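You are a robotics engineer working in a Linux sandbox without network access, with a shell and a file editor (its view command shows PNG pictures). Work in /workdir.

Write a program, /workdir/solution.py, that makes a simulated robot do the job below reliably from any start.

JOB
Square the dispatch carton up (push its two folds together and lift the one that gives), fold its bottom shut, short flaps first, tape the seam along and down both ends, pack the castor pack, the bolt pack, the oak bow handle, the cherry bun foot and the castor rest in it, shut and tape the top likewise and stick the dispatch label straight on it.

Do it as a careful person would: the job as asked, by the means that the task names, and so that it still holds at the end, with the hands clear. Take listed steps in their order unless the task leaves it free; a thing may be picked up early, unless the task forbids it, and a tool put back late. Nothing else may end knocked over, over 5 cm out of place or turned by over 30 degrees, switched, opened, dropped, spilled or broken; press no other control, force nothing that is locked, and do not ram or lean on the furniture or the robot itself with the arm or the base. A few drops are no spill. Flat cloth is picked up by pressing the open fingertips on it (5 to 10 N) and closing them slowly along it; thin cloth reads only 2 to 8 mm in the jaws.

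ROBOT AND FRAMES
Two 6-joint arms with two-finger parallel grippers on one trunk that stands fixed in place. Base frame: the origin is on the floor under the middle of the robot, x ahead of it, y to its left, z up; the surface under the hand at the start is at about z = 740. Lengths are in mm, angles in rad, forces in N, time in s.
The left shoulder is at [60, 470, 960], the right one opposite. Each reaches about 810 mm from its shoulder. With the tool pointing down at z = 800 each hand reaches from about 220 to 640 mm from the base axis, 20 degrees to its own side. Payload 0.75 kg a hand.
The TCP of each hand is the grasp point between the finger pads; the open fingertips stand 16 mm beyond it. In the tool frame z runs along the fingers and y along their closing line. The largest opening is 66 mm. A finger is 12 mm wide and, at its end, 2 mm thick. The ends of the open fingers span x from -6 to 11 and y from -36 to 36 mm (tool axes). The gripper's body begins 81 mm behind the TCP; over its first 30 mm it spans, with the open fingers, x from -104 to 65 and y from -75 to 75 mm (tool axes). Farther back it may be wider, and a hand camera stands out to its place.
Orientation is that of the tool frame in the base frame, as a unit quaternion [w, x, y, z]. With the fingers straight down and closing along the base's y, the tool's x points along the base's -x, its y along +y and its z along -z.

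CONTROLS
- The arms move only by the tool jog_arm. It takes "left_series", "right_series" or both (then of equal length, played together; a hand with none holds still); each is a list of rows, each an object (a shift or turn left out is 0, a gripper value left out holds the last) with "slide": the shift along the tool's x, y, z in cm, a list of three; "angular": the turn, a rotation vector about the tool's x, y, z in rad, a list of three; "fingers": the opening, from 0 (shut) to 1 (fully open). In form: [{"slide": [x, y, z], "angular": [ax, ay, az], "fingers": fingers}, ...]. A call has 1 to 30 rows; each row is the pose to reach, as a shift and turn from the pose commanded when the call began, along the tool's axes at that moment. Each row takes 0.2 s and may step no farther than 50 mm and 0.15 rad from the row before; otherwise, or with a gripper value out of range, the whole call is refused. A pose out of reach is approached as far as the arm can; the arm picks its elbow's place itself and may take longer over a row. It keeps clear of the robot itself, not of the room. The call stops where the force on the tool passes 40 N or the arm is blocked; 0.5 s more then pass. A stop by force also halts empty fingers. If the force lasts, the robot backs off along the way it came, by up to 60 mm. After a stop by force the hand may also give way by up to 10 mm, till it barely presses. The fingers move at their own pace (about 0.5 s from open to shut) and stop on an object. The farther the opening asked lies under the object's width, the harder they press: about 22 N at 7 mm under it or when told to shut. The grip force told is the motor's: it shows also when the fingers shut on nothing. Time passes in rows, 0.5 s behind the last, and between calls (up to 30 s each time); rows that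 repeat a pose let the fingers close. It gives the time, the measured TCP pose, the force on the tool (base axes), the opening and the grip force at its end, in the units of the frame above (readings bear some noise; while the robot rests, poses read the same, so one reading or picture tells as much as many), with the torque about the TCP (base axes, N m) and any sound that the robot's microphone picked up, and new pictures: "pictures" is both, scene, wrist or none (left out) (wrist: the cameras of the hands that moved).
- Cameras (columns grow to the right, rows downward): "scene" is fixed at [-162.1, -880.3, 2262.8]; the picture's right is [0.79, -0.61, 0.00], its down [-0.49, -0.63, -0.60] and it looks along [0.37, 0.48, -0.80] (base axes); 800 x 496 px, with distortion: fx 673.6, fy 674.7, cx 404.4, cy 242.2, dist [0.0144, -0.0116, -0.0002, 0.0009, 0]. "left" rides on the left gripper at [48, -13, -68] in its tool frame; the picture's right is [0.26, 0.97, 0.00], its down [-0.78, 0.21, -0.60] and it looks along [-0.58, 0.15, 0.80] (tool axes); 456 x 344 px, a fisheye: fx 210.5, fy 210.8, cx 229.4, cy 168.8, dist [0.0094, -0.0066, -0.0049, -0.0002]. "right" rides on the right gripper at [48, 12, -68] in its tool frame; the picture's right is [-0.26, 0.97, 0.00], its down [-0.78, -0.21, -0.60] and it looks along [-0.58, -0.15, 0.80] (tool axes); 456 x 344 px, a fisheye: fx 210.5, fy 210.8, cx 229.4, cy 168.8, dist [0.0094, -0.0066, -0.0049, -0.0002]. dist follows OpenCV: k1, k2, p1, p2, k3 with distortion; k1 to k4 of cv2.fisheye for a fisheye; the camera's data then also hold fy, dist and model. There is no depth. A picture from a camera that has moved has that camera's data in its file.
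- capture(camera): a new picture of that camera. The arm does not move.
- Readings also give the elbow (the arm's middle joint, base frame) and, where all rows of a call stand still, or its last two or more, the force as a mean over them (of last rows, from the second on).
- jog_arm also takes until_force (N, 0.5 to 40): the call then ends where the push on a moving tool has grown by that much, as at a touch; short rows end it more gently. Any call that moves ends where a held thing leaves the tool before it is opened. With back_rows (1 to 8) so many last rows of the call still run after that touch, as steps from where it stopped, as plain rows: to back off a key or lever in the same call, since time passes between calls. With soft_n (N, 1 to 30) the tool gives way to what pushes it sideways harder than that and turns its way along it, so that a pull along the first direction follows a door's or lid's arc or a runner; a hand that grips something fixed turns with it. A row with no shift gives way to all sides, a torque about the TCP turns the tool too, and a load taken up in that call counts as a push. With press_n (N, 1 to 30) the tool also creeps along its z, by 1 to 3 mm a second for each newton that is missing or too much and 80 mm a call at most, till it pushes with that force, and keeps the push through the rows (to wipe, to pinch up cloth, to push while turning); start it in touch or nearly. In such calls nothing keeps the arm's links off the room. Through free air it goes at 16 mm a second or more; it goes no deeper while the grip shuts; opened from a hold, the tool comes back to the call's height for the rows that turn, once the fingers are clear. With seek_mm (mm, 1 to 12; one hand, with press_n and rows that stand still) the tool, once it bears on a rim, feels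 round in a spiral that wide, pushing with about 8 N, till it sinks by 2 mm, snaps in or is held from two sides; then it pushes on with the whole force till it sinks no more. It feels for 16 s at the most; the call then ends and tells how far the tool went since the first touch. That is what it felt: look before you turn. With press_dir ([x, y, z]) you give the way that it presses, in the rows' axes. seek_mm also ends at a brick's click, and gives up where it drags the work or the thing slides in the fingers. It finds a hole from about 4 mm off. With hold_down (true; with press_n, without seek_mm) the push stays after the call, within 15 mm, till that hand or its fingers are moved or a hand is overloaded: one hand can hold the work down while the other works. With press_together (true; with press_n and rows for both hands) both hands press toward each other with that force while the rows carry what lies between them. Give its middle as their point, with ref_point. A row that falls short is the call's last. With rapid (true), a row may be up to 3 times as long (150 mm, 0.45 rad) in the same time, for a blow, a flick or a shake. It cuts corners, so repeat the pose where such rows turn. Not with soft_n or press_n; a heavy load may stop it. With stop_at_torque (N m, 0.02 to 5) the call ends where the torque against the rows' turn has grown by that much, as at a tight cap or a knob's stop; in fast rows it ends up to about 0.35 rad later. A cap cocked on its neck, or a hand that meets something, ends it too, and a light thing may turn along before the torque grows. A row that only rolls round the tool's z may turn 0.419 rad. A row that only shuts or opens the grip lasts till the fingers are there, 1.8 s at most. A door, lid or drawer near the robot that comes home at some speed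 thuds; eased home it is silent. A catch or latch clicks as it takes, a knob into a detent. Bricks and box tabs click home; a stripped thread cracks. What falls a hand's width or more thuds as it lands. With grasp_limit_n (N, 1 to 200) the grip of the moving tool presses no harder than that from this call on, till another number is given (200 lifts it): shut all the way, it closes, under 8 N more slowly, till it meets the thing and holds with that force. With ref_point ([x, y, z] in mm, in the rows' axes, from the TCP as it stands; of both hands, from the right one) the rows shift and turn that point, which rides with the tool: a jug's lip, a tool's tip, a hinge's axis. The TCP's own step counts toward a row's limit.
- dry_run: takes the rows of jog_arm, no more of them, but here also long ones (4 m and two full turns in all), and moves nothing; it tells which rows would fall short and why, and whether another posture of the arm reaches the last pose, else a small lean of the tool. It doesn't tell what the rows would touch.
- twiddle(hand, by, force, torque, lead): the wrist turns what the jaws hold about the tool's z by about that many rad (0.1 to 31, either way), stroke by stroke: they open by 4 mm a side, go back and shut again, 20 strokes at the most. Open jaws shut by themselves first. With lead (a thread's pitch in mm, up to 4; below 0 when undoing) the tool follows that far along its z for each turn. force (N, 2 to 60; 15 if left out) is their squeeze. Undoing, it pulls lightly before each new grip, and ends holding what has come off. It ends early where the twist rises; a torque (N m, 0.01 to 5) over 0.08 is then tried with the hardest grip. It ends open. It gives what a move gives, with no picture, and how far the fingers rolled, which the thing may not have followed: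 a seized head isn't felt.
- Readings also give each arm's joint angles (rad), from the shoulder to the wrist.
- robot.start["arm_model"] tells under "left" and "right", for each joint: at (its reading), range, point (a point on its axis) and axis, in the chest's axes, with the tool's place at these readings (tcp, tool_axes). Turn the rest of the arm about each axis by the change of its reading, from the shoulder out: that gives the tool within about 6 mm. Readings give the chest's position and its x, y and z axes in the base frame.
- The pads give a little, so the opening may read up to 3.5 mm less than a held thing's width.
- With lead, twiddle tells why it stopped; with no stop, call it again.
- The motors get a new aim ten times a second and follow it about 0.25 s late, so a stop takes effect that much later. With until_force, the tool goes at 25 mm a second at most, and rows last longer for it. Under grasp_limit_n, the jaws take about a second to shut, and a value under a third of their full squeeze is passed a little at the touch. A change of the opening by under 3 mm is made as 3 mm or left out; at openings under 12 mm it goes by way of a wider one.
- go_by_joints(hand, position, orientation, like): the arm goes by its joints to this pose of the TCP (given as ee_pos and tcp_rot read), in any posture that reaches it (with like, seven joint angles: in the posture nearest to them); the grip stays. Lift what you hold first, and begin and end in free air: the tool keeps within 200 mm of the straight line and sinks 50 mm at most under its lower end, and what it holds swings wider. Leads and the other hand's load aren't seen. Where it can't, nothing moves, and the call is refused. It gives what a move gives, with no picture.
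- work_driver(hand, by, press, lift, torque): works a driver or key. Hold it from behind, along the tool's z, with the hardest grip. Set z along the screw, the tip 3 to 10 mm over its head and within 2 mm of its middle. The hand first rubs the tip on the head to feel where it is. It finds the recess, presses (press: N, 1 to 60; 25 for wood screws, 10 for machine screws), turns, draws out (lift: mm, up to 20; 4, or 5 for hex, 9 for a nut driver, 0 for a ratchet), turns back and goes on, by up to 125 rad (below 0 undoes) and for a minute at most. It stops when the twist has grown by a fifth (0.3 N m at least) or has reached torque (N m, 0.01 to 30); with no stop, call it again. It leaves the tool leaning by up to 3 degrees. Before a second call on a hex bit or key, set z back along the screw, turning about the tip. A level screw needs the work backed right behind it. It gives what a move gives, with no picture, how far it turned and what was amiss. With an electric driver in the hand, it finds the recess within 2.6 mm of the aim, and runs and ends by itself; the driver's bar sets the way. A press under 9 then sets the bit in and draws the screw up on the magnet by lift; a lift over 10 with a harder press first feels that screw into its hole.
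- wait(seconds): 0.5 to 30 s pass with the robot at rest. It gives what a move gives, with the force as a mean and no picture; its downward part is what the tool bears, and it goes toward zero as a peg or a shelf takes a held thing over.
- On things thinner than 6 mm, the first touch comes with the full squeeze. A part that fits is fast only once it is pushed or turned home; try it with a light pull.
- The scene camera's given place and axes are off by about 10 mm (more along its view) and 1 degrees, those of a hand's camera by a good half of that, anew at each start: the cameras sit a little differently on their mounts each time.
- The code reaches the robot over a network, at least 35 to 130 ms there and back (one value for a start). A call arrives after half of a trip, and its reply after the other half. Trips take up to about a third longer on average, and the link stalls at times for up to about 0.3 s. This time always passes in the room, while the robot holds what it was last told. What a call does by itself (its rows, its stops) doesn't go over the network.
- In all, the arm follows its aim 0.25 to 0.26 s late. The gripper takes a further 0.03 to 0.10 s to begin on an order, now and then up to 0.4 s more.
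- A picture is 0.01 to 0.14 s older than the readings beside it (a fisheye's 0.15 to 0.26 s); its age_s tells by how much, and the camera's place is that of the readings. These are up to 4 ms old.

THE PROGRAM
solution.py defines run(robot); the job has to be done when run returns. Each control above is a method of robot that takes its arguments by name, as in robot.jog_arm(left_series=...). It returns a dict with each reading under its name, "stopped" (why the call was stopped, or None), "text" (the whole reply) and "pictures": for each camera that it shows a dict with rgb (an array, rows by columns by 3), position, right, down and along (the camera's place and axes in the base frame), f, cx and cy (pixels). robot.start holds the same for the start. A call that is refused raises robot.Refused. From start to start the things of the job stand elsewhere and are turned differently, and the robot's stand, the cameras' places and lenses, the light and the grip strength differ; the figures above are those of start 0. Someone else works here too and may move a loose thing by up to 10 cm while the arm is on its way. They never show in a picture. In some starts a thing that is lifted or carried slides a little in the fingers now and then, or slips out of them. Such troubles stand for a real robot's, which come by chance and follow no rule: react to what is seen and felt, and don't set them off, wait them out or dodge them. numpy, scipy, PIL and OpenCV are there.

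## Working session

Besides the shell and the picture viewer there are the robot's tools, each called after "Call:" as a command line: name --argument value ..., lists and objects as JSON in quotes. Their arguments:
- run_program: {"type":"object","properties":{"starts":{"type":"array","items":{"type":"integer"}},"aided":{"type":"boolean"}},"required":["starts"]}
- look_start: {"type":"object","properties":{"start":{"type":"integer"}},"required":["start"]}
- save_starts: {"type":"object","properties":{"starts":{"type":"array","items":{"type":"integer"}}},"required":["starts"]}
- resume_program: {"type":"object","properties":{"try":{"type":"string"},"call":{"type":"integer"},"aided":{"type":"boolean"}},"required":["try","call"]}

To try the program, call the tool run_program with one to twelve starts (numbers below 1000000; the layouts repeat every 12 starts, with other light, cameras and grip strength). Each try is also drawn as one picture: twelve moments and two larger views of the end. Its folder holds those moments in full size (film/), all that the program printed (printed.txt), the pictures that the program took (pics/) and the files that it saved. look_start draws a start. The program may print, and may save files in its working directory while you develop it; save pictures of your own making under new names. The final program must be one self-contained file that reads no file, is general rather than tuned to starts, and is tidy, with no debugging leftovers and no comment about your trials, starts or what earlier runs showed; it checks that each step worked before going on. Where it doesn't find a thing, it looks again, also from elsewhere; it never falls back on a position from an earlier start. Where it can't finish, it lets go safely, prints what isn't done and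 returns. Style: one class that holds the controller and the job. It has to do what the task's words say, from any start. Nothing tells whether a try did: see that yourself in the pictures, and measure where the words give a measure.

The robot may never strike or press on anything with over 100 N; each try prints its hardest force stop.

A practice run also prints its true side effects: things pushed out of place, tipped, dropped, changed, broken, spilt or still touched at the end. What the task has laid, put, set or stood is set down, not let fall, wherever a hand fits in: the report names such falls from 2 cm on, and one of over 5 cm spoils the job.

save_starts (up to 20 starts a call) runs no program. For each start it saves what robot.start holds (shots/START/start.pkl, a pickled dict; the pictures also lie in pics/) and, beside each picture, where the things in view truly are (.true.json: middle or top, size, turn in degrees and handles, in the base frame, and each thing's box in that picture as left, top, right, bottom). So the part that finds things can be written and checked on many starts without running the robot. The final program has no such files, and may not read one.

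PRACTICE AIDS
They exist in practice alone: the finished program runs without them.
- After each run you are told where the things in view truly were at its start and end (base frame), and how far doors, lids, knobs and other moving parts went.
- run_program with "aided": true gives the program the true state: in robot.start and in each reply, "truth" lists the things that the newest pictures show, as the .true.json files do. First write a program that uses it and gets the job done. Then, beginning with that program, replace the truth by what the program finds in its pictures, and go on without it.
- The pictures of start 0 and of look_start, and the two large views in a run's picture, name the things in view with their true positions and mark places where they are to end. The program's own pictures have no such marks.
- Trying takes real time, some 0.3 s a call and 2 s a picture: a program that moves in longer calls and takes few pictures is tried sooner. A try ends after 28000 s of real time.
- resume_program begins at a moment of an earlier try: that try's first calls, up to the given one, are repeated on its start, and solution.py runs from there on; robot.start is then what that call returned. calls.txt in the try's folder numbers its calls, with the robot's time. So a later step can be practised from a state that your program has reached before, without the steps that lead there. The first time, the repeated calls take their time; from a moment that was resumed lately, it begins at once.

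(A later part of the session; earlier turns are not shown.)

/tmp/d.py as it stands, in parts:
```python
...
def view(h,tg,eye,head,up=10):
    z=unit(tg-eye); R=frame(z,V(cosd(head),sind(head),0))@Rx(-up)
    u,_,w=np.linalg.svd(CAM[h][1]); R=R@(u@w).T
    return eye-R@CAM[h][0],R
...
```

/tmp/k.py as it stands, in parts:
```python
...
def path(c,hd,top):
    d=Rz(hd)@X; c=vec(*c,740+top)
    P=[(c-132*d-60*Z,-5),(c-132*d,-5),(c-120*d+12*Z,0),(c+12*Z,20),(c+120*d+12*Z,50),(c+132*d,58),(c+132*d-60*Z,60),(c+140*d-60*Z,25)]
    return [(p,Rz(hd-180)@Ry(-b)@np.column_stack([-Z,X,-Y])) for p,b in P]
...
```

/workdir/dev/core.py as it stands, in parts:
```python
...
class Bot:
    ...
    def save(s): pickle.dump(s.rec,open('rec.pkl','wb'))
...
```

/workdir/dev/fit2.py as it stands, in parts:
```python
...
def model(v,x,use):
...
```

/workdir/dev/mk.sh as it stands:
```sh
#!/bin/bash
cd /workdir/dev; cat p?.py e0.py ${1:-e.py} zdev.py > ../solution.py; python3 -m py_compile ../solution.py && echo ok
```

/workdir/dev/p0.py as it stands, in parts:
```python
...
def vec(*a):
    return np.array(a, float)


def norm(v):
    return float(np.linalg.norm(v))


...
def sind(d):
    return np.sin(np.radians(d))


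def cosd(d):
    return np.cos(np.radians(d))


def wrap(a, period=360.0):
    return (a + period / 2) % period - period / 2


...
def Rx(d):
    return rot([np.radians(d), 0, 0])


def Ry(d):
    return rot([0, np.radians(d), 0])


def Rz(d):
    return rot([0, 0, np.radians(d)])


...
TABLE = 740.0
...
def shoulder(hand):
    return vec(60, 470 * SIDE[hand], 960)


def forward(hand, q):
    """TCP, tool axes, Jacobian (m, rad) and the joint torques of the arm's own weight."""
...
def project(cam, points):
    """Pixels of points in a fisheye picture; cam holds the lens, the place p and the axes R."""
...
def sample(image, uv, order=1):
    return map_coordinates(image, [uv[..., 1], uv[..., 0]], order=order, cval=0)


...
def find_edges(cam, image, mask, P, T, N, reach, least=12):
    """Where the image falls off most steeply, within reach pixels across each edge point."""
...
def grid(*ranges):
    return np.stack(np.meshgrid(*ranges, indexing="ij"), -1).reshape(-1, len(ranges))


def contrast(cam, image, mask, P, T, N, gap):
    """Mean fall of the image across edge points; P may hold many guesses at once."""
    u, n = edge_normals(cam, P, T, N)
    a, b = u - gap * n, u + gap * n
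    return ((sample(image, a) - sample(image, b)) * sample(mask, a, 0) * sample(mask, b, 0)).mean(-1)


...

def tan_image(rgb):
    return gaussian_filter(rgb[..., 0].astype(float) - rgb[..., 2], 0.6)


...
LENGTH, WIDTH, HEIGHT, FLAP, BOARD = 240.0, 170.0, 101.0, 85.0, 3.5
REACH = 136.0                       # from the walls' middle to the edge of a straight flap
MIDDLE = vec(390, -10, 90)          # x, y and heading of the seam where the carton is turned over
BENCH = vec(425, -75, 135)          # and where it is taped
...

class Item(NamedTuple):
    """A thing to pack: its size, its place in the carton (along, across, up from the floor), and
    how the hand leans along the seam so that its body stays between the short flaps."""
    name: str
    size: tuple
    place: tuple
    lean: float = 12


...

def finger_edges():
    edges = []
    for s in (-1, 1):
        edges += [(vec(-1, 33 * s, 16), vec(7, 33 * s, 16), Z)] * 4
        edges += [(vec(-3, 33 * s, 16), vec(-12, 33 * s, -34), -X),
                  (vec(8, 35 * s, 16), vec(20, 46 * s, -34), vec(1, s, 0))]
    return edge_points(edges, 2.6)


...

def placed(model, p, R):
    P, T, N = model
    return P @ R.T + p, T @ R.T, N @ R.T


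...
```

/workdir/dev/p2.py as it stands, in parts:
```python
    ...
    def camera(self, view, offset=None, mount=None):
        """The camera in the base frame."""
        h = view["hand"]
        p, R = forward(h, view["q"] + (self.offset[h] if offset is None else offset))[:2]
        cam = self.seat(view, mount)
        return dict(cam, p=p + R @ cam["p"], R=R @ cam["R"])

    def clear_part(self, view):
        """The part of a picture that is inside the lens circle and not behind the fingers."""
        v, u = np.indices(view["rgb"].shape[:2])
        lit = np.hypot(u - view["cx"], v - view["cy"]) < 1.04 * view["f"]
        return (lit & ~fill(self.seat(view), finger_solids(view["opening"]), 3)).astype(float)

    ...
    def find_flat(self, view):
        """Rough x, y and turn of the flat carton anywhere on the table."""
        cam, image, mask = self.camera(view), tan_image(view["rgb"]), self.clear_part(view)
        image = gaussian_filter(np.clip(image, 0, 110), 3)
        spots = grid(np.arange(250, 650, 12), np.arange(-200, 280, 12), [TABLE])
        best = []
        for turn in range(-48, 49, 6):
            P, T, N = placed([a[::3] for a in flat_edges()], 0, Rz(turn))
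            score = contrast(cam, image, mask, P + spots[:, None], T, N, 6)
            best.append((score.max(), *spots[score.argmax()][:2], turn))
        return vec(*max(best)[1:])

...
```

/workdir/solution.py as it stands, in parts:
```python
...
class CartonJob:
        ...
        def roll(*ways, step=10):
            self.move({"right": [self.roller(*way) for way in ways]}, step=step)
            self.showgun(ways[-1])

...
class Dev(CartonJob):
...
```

View /tmp/a.png

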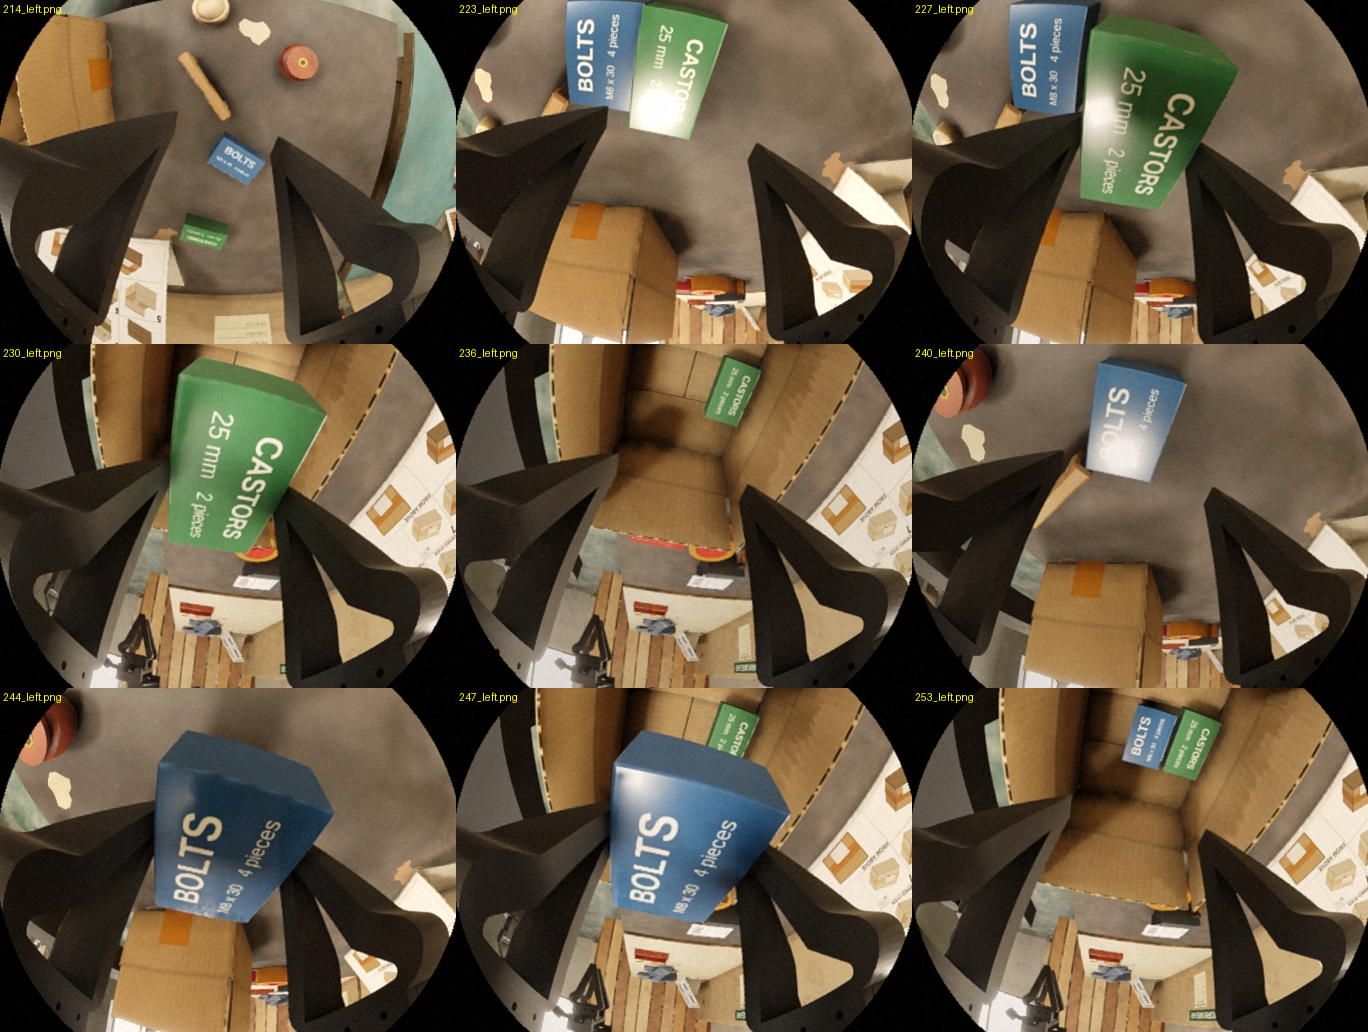

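```bash
cd /workdir && python3 - <<'E'
s=open('dev/p0.py').read()
s=s.replace('''def tan_image(rgb):
    return gaussian_filter(rgb[..., 0].astype(float) - rgb[..., 2], 0.6)
''','''def tinted(rgb, tint, blur=0.6):
    """A picture's channels mixed so that one colour stands out."""
    return gaussian_filter(rgb @ vec(*tint), blur)


def outline(cam, solids, spacing):
    """Points on the silhouette of convex solids that lie lower than the camera: the weights that
    mix the solids' corners into them, their directions and their outward normals."""
    def seen(points):
        return (points - cam["p"])[:, :2] / np.maximum(cam["p"][2] - points[:, 2:], 1)

    corners, first, hulls, rows = np.vstack(solids), 0, [], []
    for solid in solids:
        hull = first + cv2.convexHull(seen(solid).astype(np.float32), returnPoints=False)[:, 0]
        first += len(solid)
        ring = seen(corners[hull])
        out = (np.roll(ring, -1, 0) - ring) @ [[0, -1], [1, 0]]
        out /= np.linalg.norm(out, axis=1, keepdims=True) + 1e-9
        hulls.append((out, (out * ring).sum(1)))
        for a, b, normal in zip(hull, np.roll(hull, -1), out):
            n = round(norm(corners[b] - corners[a]) / spacing)
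            rows += [(a, b, (k + 0.5) / n, *normal) for k in range(n)]
    rows = np.array(rows)
    A, B = np.eye(first)[rows[:, :2].astype(int).T]
    W, N = A + rows[:, 2:3] * (B - A), np.c_[rows[:, 3:], np.zeros(len(rows))]
    free = np.all([(seen(W @ corners + N * gap) @ out.T > limit).any(1)
                   for out, limit in hulls for gap in (0.2, 5)], 0)
    T = (B - A) @ corners
    return W[free], (T / np.linalg.norm(T, axis=1, keepdims=True))[free], N[free]


def search(cams, model, x, tint, span, turns):
    """Shift and turn a model (x begins with x, y and turn) till its silhouette roughly fits."""
    shifts = grid(*[np.linspace(-span, span, 13)] * 2, [0])
    images = [tinted(cam["rgb"], tint, 1 + span / 40) for cam in cams]
    best = []
    for turn in turns:
        solids, score = model(x + turn * np.eye(len(x))[2]), 0
        for cam, image in zip(cams, images):
            W, T, N = outline(cam, solids, 6 + span / 5)
            score += contrast(cam, np.minimum(image, 110), cam["mask"], W @ np.vstack(solids) + shifts[:, None],
                              T, N, 2 + span / 15)
        best.append((score.max(), *shifts[score.argmax(), :2], turn))
    return x + np.r_[max(best)[1:], np.zeros(len(x) - 3)]


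def fit(cams, model, x, tint, spread, reaches=(8, 4, 3), spacing=7):
    """Parameters that lay a model's silhouette on the pictures, and the share that agrees."""
    images, start = [tinted(cam["rgb"], tint) for cam in cams], x
    for reach in reaches:
        solids, found, count = model(x), [], 0
        for cam, image in zip(cams, images):
            W, T, N = outline(cam, solids, spacing)
            U, n, ok, seen = find_edges(cam, image, cam["mask"], W @ np.vstack(solids), T, N, reach)
            found.append((cam, W[ok], U[ok], n[ok]))
            count += max(seen.sum(), len(W) / 3)

        def misses(x, found=found):
            corners = np.vstack(model(x))
            return np.concatenate([((project(cam, W @ corners) - U) * n).sum(1) for cam, W, U, n in found])

        x = least_squares(lambda x: np.r_[misses(x), (x - start) / spread], x, loss="cauchy",
                          f_scale=reach / 3, max_nfev=10).x
    return x, np.sum(np.abs(misses(x)) < 2) / count
''')
s=s.replace('''def placed(model''','''def block(a, b, c):
    return grid([-a / 2, a / 2], [-b / 2, b / 2], [0, c])


def carton(x, roll, bends):
    """Solids of the opened carton. x holds x, y, the seam's heading and the angle by which it is
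    racked; bends holds the angles of the short and long flaps, of the bottom and of the top."""
    solids = [block(LENGTH + 2 * BOARD, WIDTH + 2 * BOARD, HEIGHT) - HEIGHT / 2 * Z]
    for end, (short, long) in zip((-1, 1), bends):
        flaps = (block(BOARD, WIDTH - 4, FLAP) @ Ry(short) + vec((LENGTH + BOARD) / 2, 0, 47),
                 block(LENGTH - 4, BOARD, FLAP) @ Rx(-long) + vec(0, (WIDTH + BOARD) / 2, 51))
        solids += [flap * (side, side, end) for flap in flaps for side in (-1, 1)]
    shape = Rz(x[2]) @ Rx(roll) @ (np.eye(3) + sind(x[3]) * np.outer(X, Y))
    return [solid @ shape.T + vec(x[0], x[1], TABLE + CENTRE_HEIGHT[roll]) for solid in solids]


def placed(model''')
s=s.replace('''MIDDLE = vec(390''','''CENTRE_HEIGHT = {0: 53.0, 90: 88.5, 180: REACH, 270: 88.5}      # by the roll about the seam
TAN = (1, 0, -1)
MIDDLE = vec(390''')
open('dev/p0.py','w').write(s)
s=open('dev/p2.py').read()
s=s.replace('tan_image(view["rgb"])','tinted(view["rgb"], TAN)')
open('dev/p2.py','w').write(s)
E
sh dev/mk.sh
cat > dev/vlib.py <<'E'
import sys,glob,pickle,time; sys.path.insert(0,'/workdir')
from solution import *
from PIL import Image
def load(f):
    v,off,mount=pickle.load(open(f,'rb')); s=Dev.__new__(Dev); s.offset,s.mount=off,mount
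    cam=s.camera(v); cam['mask']=s.clear_part(v); return cam
def truebox(T,head=90):
    if 'carton' not in T: return None
    c=vec(*T['carton']['centre'][:2]); hd=head+wrap(T['carton']['yaw']-head,180); n=(Rz(hd)@Y)[:2]
    if T['carton']['tilt']<20 or T['carton']['tilt']>160: m=c
    elif 'back wall' in T: m=(c+T['back wall']['centre'][:2])/2
    else:
        w=[vec(*T[k]['centre'][:2]) for k in('left wall','right wall') if k in T]
        if not w: return None
        m=c+86.75*n*np.sign((w[0]-c)@n)
    return vec(*m,hd)
def draw(cam,solids,col=(0,255,255),im=None,k=1,spacing=5):
    im=cv2.resize(cam['rgb'],None,fx=k,fy=k,interpolation=cv2.INTER_CUBIC) if im is None else im
    W,T,N=outline(cam,solids,spacing)
    for u in project(cam,W@np.vstack(solids)): 
        a,b=np.round((u+.5)*k-.5).astype(int)
        if 0<=b<im.shape[0] and 0<=a<im.shape[1]: im[b:b+k,a:a+k]=col
    return im
def sheet(ims,cols=3,out='/tmp/a.png'):
    ims=list(ims)+[ims[0]*0]*(-len(ims)%cols); Image.fromarray(np.vstack([np.hstack(ims[i:i+cols]) for i in range(0,len(ims),cols)])).save(out)
E
cat > /tmp/t1.py <<'E'
import sys; sys.path.insert(0,'/workdir/dev')
from vlib import *
ims=[]
for f in sorted(glob.glob('/workdir/runs/059_start6/views/*')):
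    c=load(f); b=truebox(c['truth'])
    if b is None: continue
    m=lambda x:carton(x,0,((90,90),(0,0))); t=time.time()
    x=np.r_[b,0]+[15,-12,4,0]
    x=search([c],m,x,TAN,36,range(-9,10,3)); x,q=fit([c],m,x,TAN,vec(30,30,10,.1))
    print(f[-9:],c['p'],x[:3]-b,round(q,2),round(time.time()-t,2)); ims.append(draw(c,m(x)))
sheet(ims[:6])
E
python3 /tmp/t1.py
```

```text
ok
168_l.pkl [ 406.3  303.9 1057.8] [-3.5 -6.1  2.2] 0.48 0.11
177_l.pkl [585.9 342.9 893. ] [-4.9 -1.2  0.8] 0.47 0.12
181_l.pkl [586.6 345.6 887.1] [-1.6 -7.4  1.7] 0.51 0.11
184_l.pkl [ 391.2   43.1 1048.8] [ -9.9 -32.5   1.4] 0.65 0.09
189_l.pkl [ 392.8   46.  1048.4] [-10.5 -15.4  -2.3] 0.53 0.11
193_l.pkl [539.1 375.  888.6] [-1.9 -2.3  0.9] 0.46 0.1
197_l.pkl [540.  375.6 887.4] [-0.4 -7.9  1.3] 0.29 0.11
200_l.pkl [ 393.8   40.2 1037.4] [-13.1 -29.4   1. ] 0.64 0.09
205_l.pkl [ 399.4   43.7 1036.8] [-8.7 -8.1 -1.5] 0.69 0.1
209_l.pkl [480.2 302.7 888. ] [-1.5  6.3  3.2] 0.51 0.11
213_l.pkl [481.9 303.5 889.1] [-1.5 -1.7  1.5] 0.28 0.1
```

View /tmp/a.png

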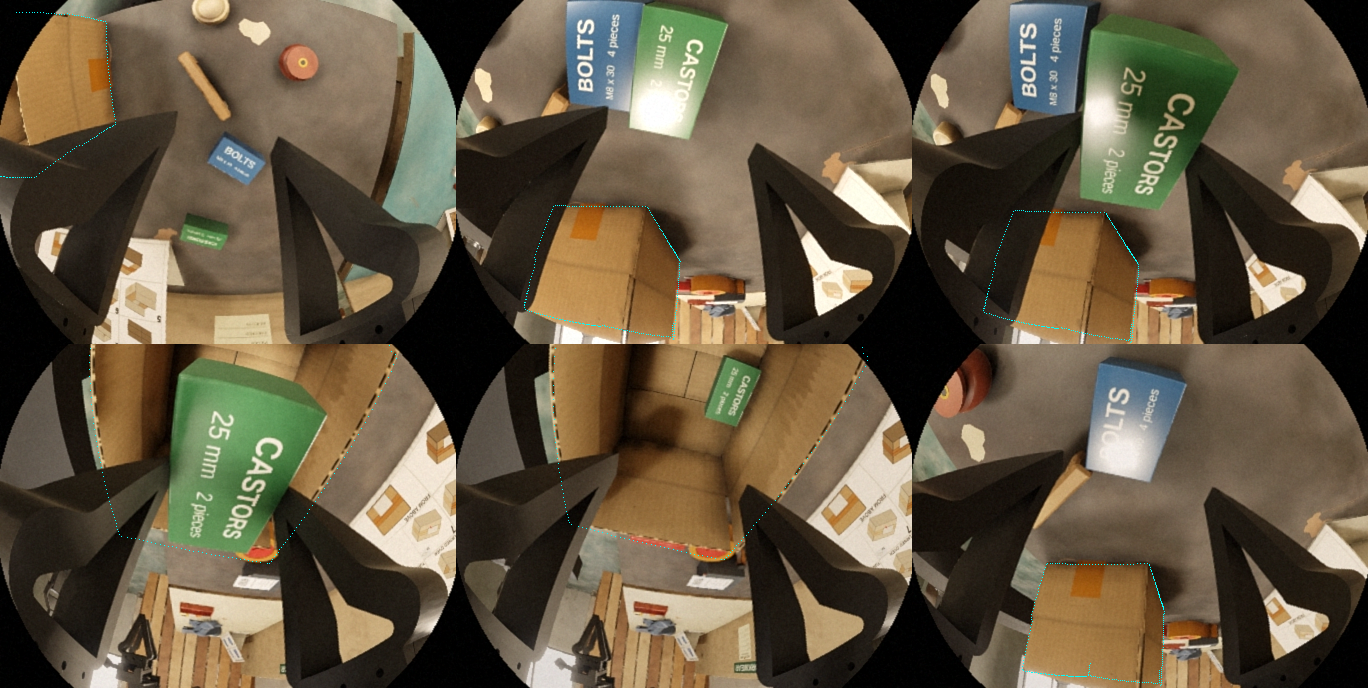

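```bash
cd /workdir && for d in runs/*/views; do n=$(ls $d | wc -l); [ $n -gt 5 ] && echo -n "$d:$n "; done; echo; cat > /tmp/t2.py <<'E'
import sys; sys.path.insert(0,'/workdir/dev')
from vlib import *
for r in ('013_start6','033_start6'):
  for f in sorted(glob.glob(f'/workdir/runs/{r}/views/*_l.pkl')):
    v,off,mount=pickle.load(open(f,'rb')); p,R=forward('left',v['q'])[:2]; w=p-200*R[:,2]-shoulder('left')
    print(r,f[-9:],np.degrees(v['q']),'wrist d %.0f z %.0f'%(norm(w[:2]),w[2]))
v,off,mount=pickle.load(open('/workdir/runs/059_start6/views/189_l.pkl','rb')); print(np.degrees(v['q']),{h:np.degrees(off[h]) for h in off},mount)
E
python3 /tmp/t2.py; head -5 runs/033_start6/log.txt
```

```text
runs/013_start1/views:14 runs/013_start3/views:14 runs/013_start4/views:14 runs/013_start6/views:14 runs/015_start10/views:12 runs/015_start3/views:12 runs/033_start1/views:12 runs/033_start2/views:12 runs/033_start6/views:12 runs/033_start7/views:12 runs/059_start6/views:11 
013_start6 000_l.pkl [49.8  4.7 81.3 -0.1 95.2 49.6] wrist d 383 z 315
013_start6 004_l.pkl [36.5  7.9 83.7 27.4 76.1 16.6] wrist d 400 z 280
013_start6 007_l.pkl [ 59.3   8.4 104.  -23.6  49.1 -16.7] wrist d 380 z 174
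013_start6 010_l.pkl [ 10.   32.9  90.6  61.5  82.3 -34.3] wrist d 463 z 53
013_start6 013_l.pkl [  7.2  31.  103.3  85.2  78.6  19. ] wrist d 420 z 17
013_start6 016_l.pkl [ 26.  -25.  133.9  74.8  38.2  56. ] wrist d 211 z 200
013_start6 019_l.pkl [26.5  5.9 98.  -0.4 76.2 26.4] wrist d 381 z 221
033_start6 000_l.pkl [49.8  4.7 81.3 -0.1 95.2 49.6] wrist d 383 z 315
033_start6 004_l.pkl [36.  11.  80.8 29.8 82.3 15.7] wrist d 416 z 274
033_start6 007_l.pkl [ 60.4   8.3 103.8 -27.9  50.3 -13.5] wrist d 380 z 175
033_start6 010_l.pkl [  9.7  31.6  92.2  61.5  79.1 -34. ] wrist d 457 z 58
033_start6 013_l.pkl [  7.1  30.2 103.1  84.4  76.4  15.5] wrist d 421 z 23
033_start6 016_l.pkl [ 26.  -24.9 133.5  74.   37.7  54.7] wrist d 212 z 202
[ 53.7  48.   28.3   4.7  90.6 -38.6] {'left': array([-1.6, -0.2, -0.1,  3. ,  3.7,  0.8]), 'right': array([ 0.6, -1. ,  1.2,  1.1, -2.2, -4.6])} {'left': array([-4.9,  5.2,  3.6,  8.7,  2.4, -0.3]), 'right': array([ -5.1,   0.7,  -5.5, -11.4,  -8.1,  -6.2])}
[17] cal t=18.2 C[490, 40, 742] y-90 t0 a=2 
[481.1  44.9   1.2] [-1.6 -0.2 -0.1  3.   3.7  0.8] [ 0.6 -1.   1.2  1.1 -2.2 -4.6]
[22] lift t=34.0 C[490, 44, 742] y-90 t0 a=14 
    l p=[449.6 175.7 754.9] e=[-3.6 -5.6 -0.3] re=[ 0.1  0.2 -1. ] F=[-0.1 14.9 11.2] g=0.0
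    r p=[ 463.5 -238.4  802.6] e=[ 1.5 -3.2  1.6] re=[-0.4 -0.1  0. ] F=[ -3.6 -23.5   3.2] g=0.0
```

```bash
cd /workdir && cat > /tmp/t3.py <<'E'
import sys; sys.path.insert(0,'/workdir/dev')
from vlib import *
ims=[]
def crop(c,name,r=40,k=4):
    t=c['truth'][name]; u=project(c,vec(*t['centre'])).round().astype(int); im=np.pad(c['rgb'],((r,r),(r,r),(0,0)))
    return cv2.resize(im[u[1]:u[1]+2*r,u[0]:u[0]+2*r],(300,300),interpolation=cv2.INTER_CUBIC)
R='/workdir/runs/059_start6/views/'
for f,n,r in (('168_l','cherry bun foot',30),('193_l','cherry bun foot',50),('168_l','castor rest',35),('168_l','oak bow handle',50),('209_l','oak bow handle',110),('213_l','oak bow handle',170),('209_l','cherry bun foot',60),('209_l','castor rest',60)):
    c=load(R+f+'.pkl')
    try: ims.append(crop(c,n,r))
    except Exception as e: print(f,n,e)
sheet(ims,4)
E
python3 /tmp/t3.py
```

```text
(no output)
```

View /tmp/a.png

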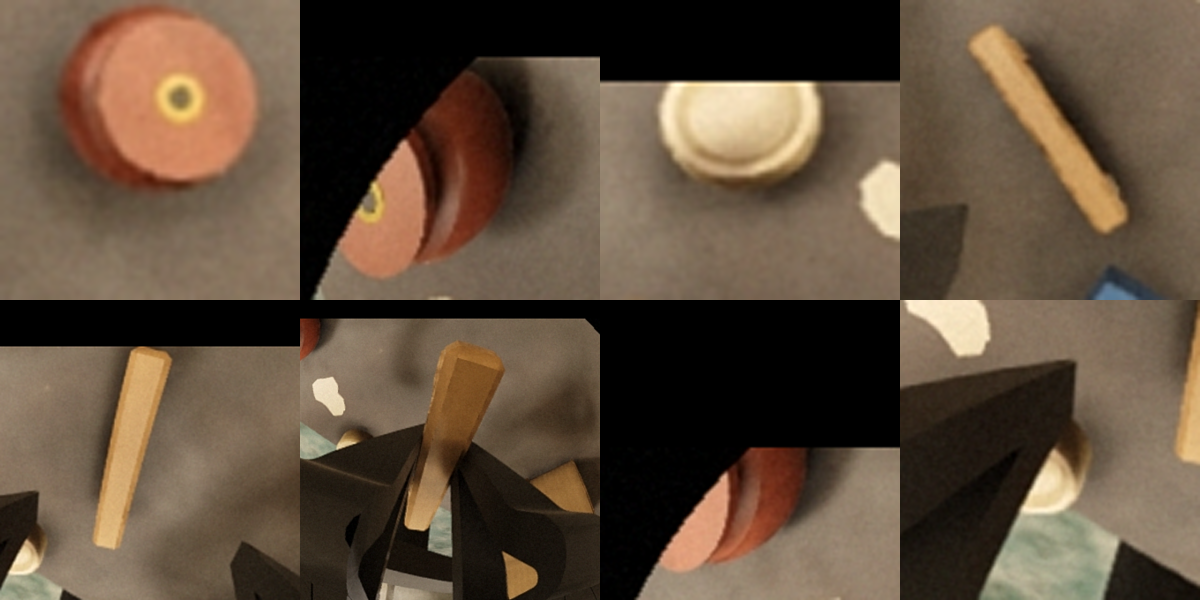

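```bash
cd /workdir && python3 - <<'E'
s=open('dev/p0.py').read()
a=s.index('class Item(NamedTuple)'); b=s.index('def finger_edges')
s=s[:a]+'''def block(a, b, c):
    return grid([-a / 2, a / 2], [-b / 2, b / 2], [0, c])


def lathe(*rings):
    return np.array([(r * cosd(a), r * sind(a), z) for r, z in rings for a in range(0, 360, 20)])


def lying(shape, x, height=TABLE):
    return [solid @ Rz(x[2]).T + vec(x[0], x[1], height) for solid in shape]


class Item(NamedTuple):
    """A thing to pack: its solids and colour, its place in the carton (along, across, up from the
    floor), and how the hand leans along the seam so that it stays between the short flaps."""
    name: str
    shape: list
    tint: tuple
    place: tuple
    lean: float = 12

    @property
    def size(self):
        return np.ptp(np.vstack(self.shape), axis=0)

    @property
    def round(self):
        return self.size[0] < 1.2 * self.size[1]


# Tall things stay in the middle, since the short flaps dip into both ends when they are creased.
ITEMS = (Item("castor pack", [block(85, 45, 34)], (-0.7, 1.4, -0.7), (0, -58, 0)),
         Item("bolt pack", [block(75, 48, 30)], (-1, 0, 1), (-6, 0, 0)),
         Item("oak bow handle", [block(110, 14, 12) + 18 * Z, *(block(16, 16, 18) + s * X for s in (-40, 40))],
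              TAN, (0, 56, 0)),
         Item("cherry bun foot", [lathe((20, 0), (27, 10), (27, 20), (22, 38))], (1.3, -2, 0.7), (0, 0, 30)),
         Item("castor rest", [lathe((25, 0), (24, 19))], (0.25, 0.25, 0), (68, 0, 0), -15))
FLOOR = 7.5


'''+s[b:]
s=s.replace('''def block(a, b, c):
    return grid([-a / 2, a / 2], [-b / 2, b / 2], [0, c])


def carton(''','def carton(')
open('dev/p0.py','w').write(s)
E
sh dev/mk.sh; cat >> dev/vlib.py <<'E'
def locate_item(cams,item):
    spots=grid(np.arange(220,800,8),np.arange(40,560,8),[TABLE+item.size[2]])
    model=lambda x:lying(item.shape,x)
    score=np.max([sample(tinted(c['rgb'],item.tint,2)*c['mask'],project(c,spots)) for c in cams],0)
    found=[]
    for _ in range(8):
        k=score.argmax()
        if score[k]<40: break
        x=np.r_[spots[k,:2],0]; score[np.linalg.norm(spots-spots[k],axis=1)<45]=0
        x=search(cams,model,x,item.tint,item.size[0]/2,[0] if item.round else range(0,180,12))
        found.append(fit(cams,model,x,item.tint,vec(20,20,.1 if item.round else 20),(5,3),4)[::-1])
    return sorted(found,key=lambda f:-f[0])
E
cat > /tmp/t4.py <<'E'
import sys; sys.path.insert(0,'/workdir/dev')
from vlib import *
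for r in ('033_start1','033_start2','033_start6','033_start7','015_start3','015_start10'):
  c=load(glob.glob(f'/workdir/runs/{r}/views/000_l.pkl')[0]); fs=sorted(glob.glob(f'/workdir/runs/{r}/views/*_l.pkl'))
  sn=sorted(glob.glob(f'/workdir/runs/{r}/snaps/17.pkl'))
  if not sn: continue
  d=pickle.load(open(sn[0],'rb'))[1]; s=Dev.__new__(Dev); s.offset,s.mount=d['offset'],d['mount']
  v=pickle.load(open(fs[0],'rb'))[0]; c=s.camera(v); c['mask']=s.clear_part(v)
  for item in ITEMS:
    t=time.time(); f=locate_item([c],item); T=d['truth'].get(item.name)
    if T and f: print(r,item.name[:10],f[0][1]-[*T['centre'][:2],T['yaw']],[round(float(g[0]),2) for g in f[:4]],round(time.time()-t,1))
    else: print(r,item.name,'none')
E
python3 /tmp/t4.py
```

```text
ok
033_start1 castor pac [-4.5  0.6  0.9] [0.99, 0.99] 0.1
033_start1 bolt pack [-2.3 -0.7  0.5] [0.98, 0.96, 0.87] 0.1
033_start1 oak bow ha [-2.3  0.8  0.3] [0.93, 0.93, 0.28, 0.28] 0.3
033_start1 cherry bun [-2.1 -0.8 11. ] [1.0] 0.0
033_start1 castor res [ -1.  -1. -28.] [1.0, 0.46, 0.43, 0.37] 0.1
033_start2 castor pac [-10.1  -0.3  -0.3] [0.99, 0.99, 0.99] 0.1
033_start2 bolt pack [-12.3  -1.8   0.3] [1.0, 1.0] 0.1
033_start2 oak bow ha [ -8.5  -2.4 181.1] [0.95, 0.95, 0.65, 0.41] 0.3
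033_start2 cherry bun [-7.6 -2.8 51. ] [1.0] 0.0
033_start2 castor res [  -8.2   -2.6 -138. ] [0.96, 0.48, 0.48, 0.48] 0.1
033_start6 castor pac [-13.3   8.  181.6] [1.0, 1.0] 0.1
033_start6 bolt pack [-15.2   3.7  -0.1] [0.99, 0.99] 0.1
033_start6 oak bow ha [ -45.  -114.8  153.1] [0.59, 0.59, 0.58, 0.47] 0.3
033_start6 cherry bun [-17.    0.5 148. ] [0.71] 0.0
033_start6 castor res [-12.8  -0.5  41. ] [1.0, 0.56, 0.48, 0.48] 0.1
033_start7 castor pac [-1.4 -2.8  0.7] [0.97, 0.97] 0.1
033_start7 bolt pack [ 1.  -3.3 -0.1] [1.0, 1.0] 0.1
033_start7 oak bow ha [ 203.3 -326.3  263.6] [0.44, 0.38, 0.38, 0.33] 0.5
033_start7 cherry bun [ -1.1  -2.2 170. ] [0.97] 0.0
033_start7 castor res [  7.7  -6.5 -67. ] [0.67, 0.54, 0.39, 0.35] 0.2
015_start3 castor pac [ -4.6  -5.6 179.1] [0.96, 0.96] 0.1
015_start3 bolt pack [-1.6 -4.9 -0.7] [1.0] 0.1
015_start3 oak bow ha [ -82.1 -261.6   -8. ] [0.49, 0.47, 0.39, 0.35] 0.6
015_start3 cherry bun [-0.2 -3.1 95. ] [1.0] 0.0
015_start3 castor res [  0.7  -2.9 -26. ] [0.61, 0.61, 0.48, 0.48] 0.1
015_start10 castor pac [ 12.8 -20.4  -0.5] [0.7, 0.68] 0.1
015_start10 bolt pack [  3.2  -7.7 180.2] [1.0, 1.0] 0.1
015_start10 oak bow ha [-66.5  -8.1 337.4] [0.38, 0.37, 0.32, 0.31] 0.3
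015_start10 cherry bun [ 2.5 -9.5 90. ] [1.0] 0.0
015_start10 castor res [  3.3  -8.2 173. ] [0.85, 0.46, 0.35, 0.17] 0.1
```

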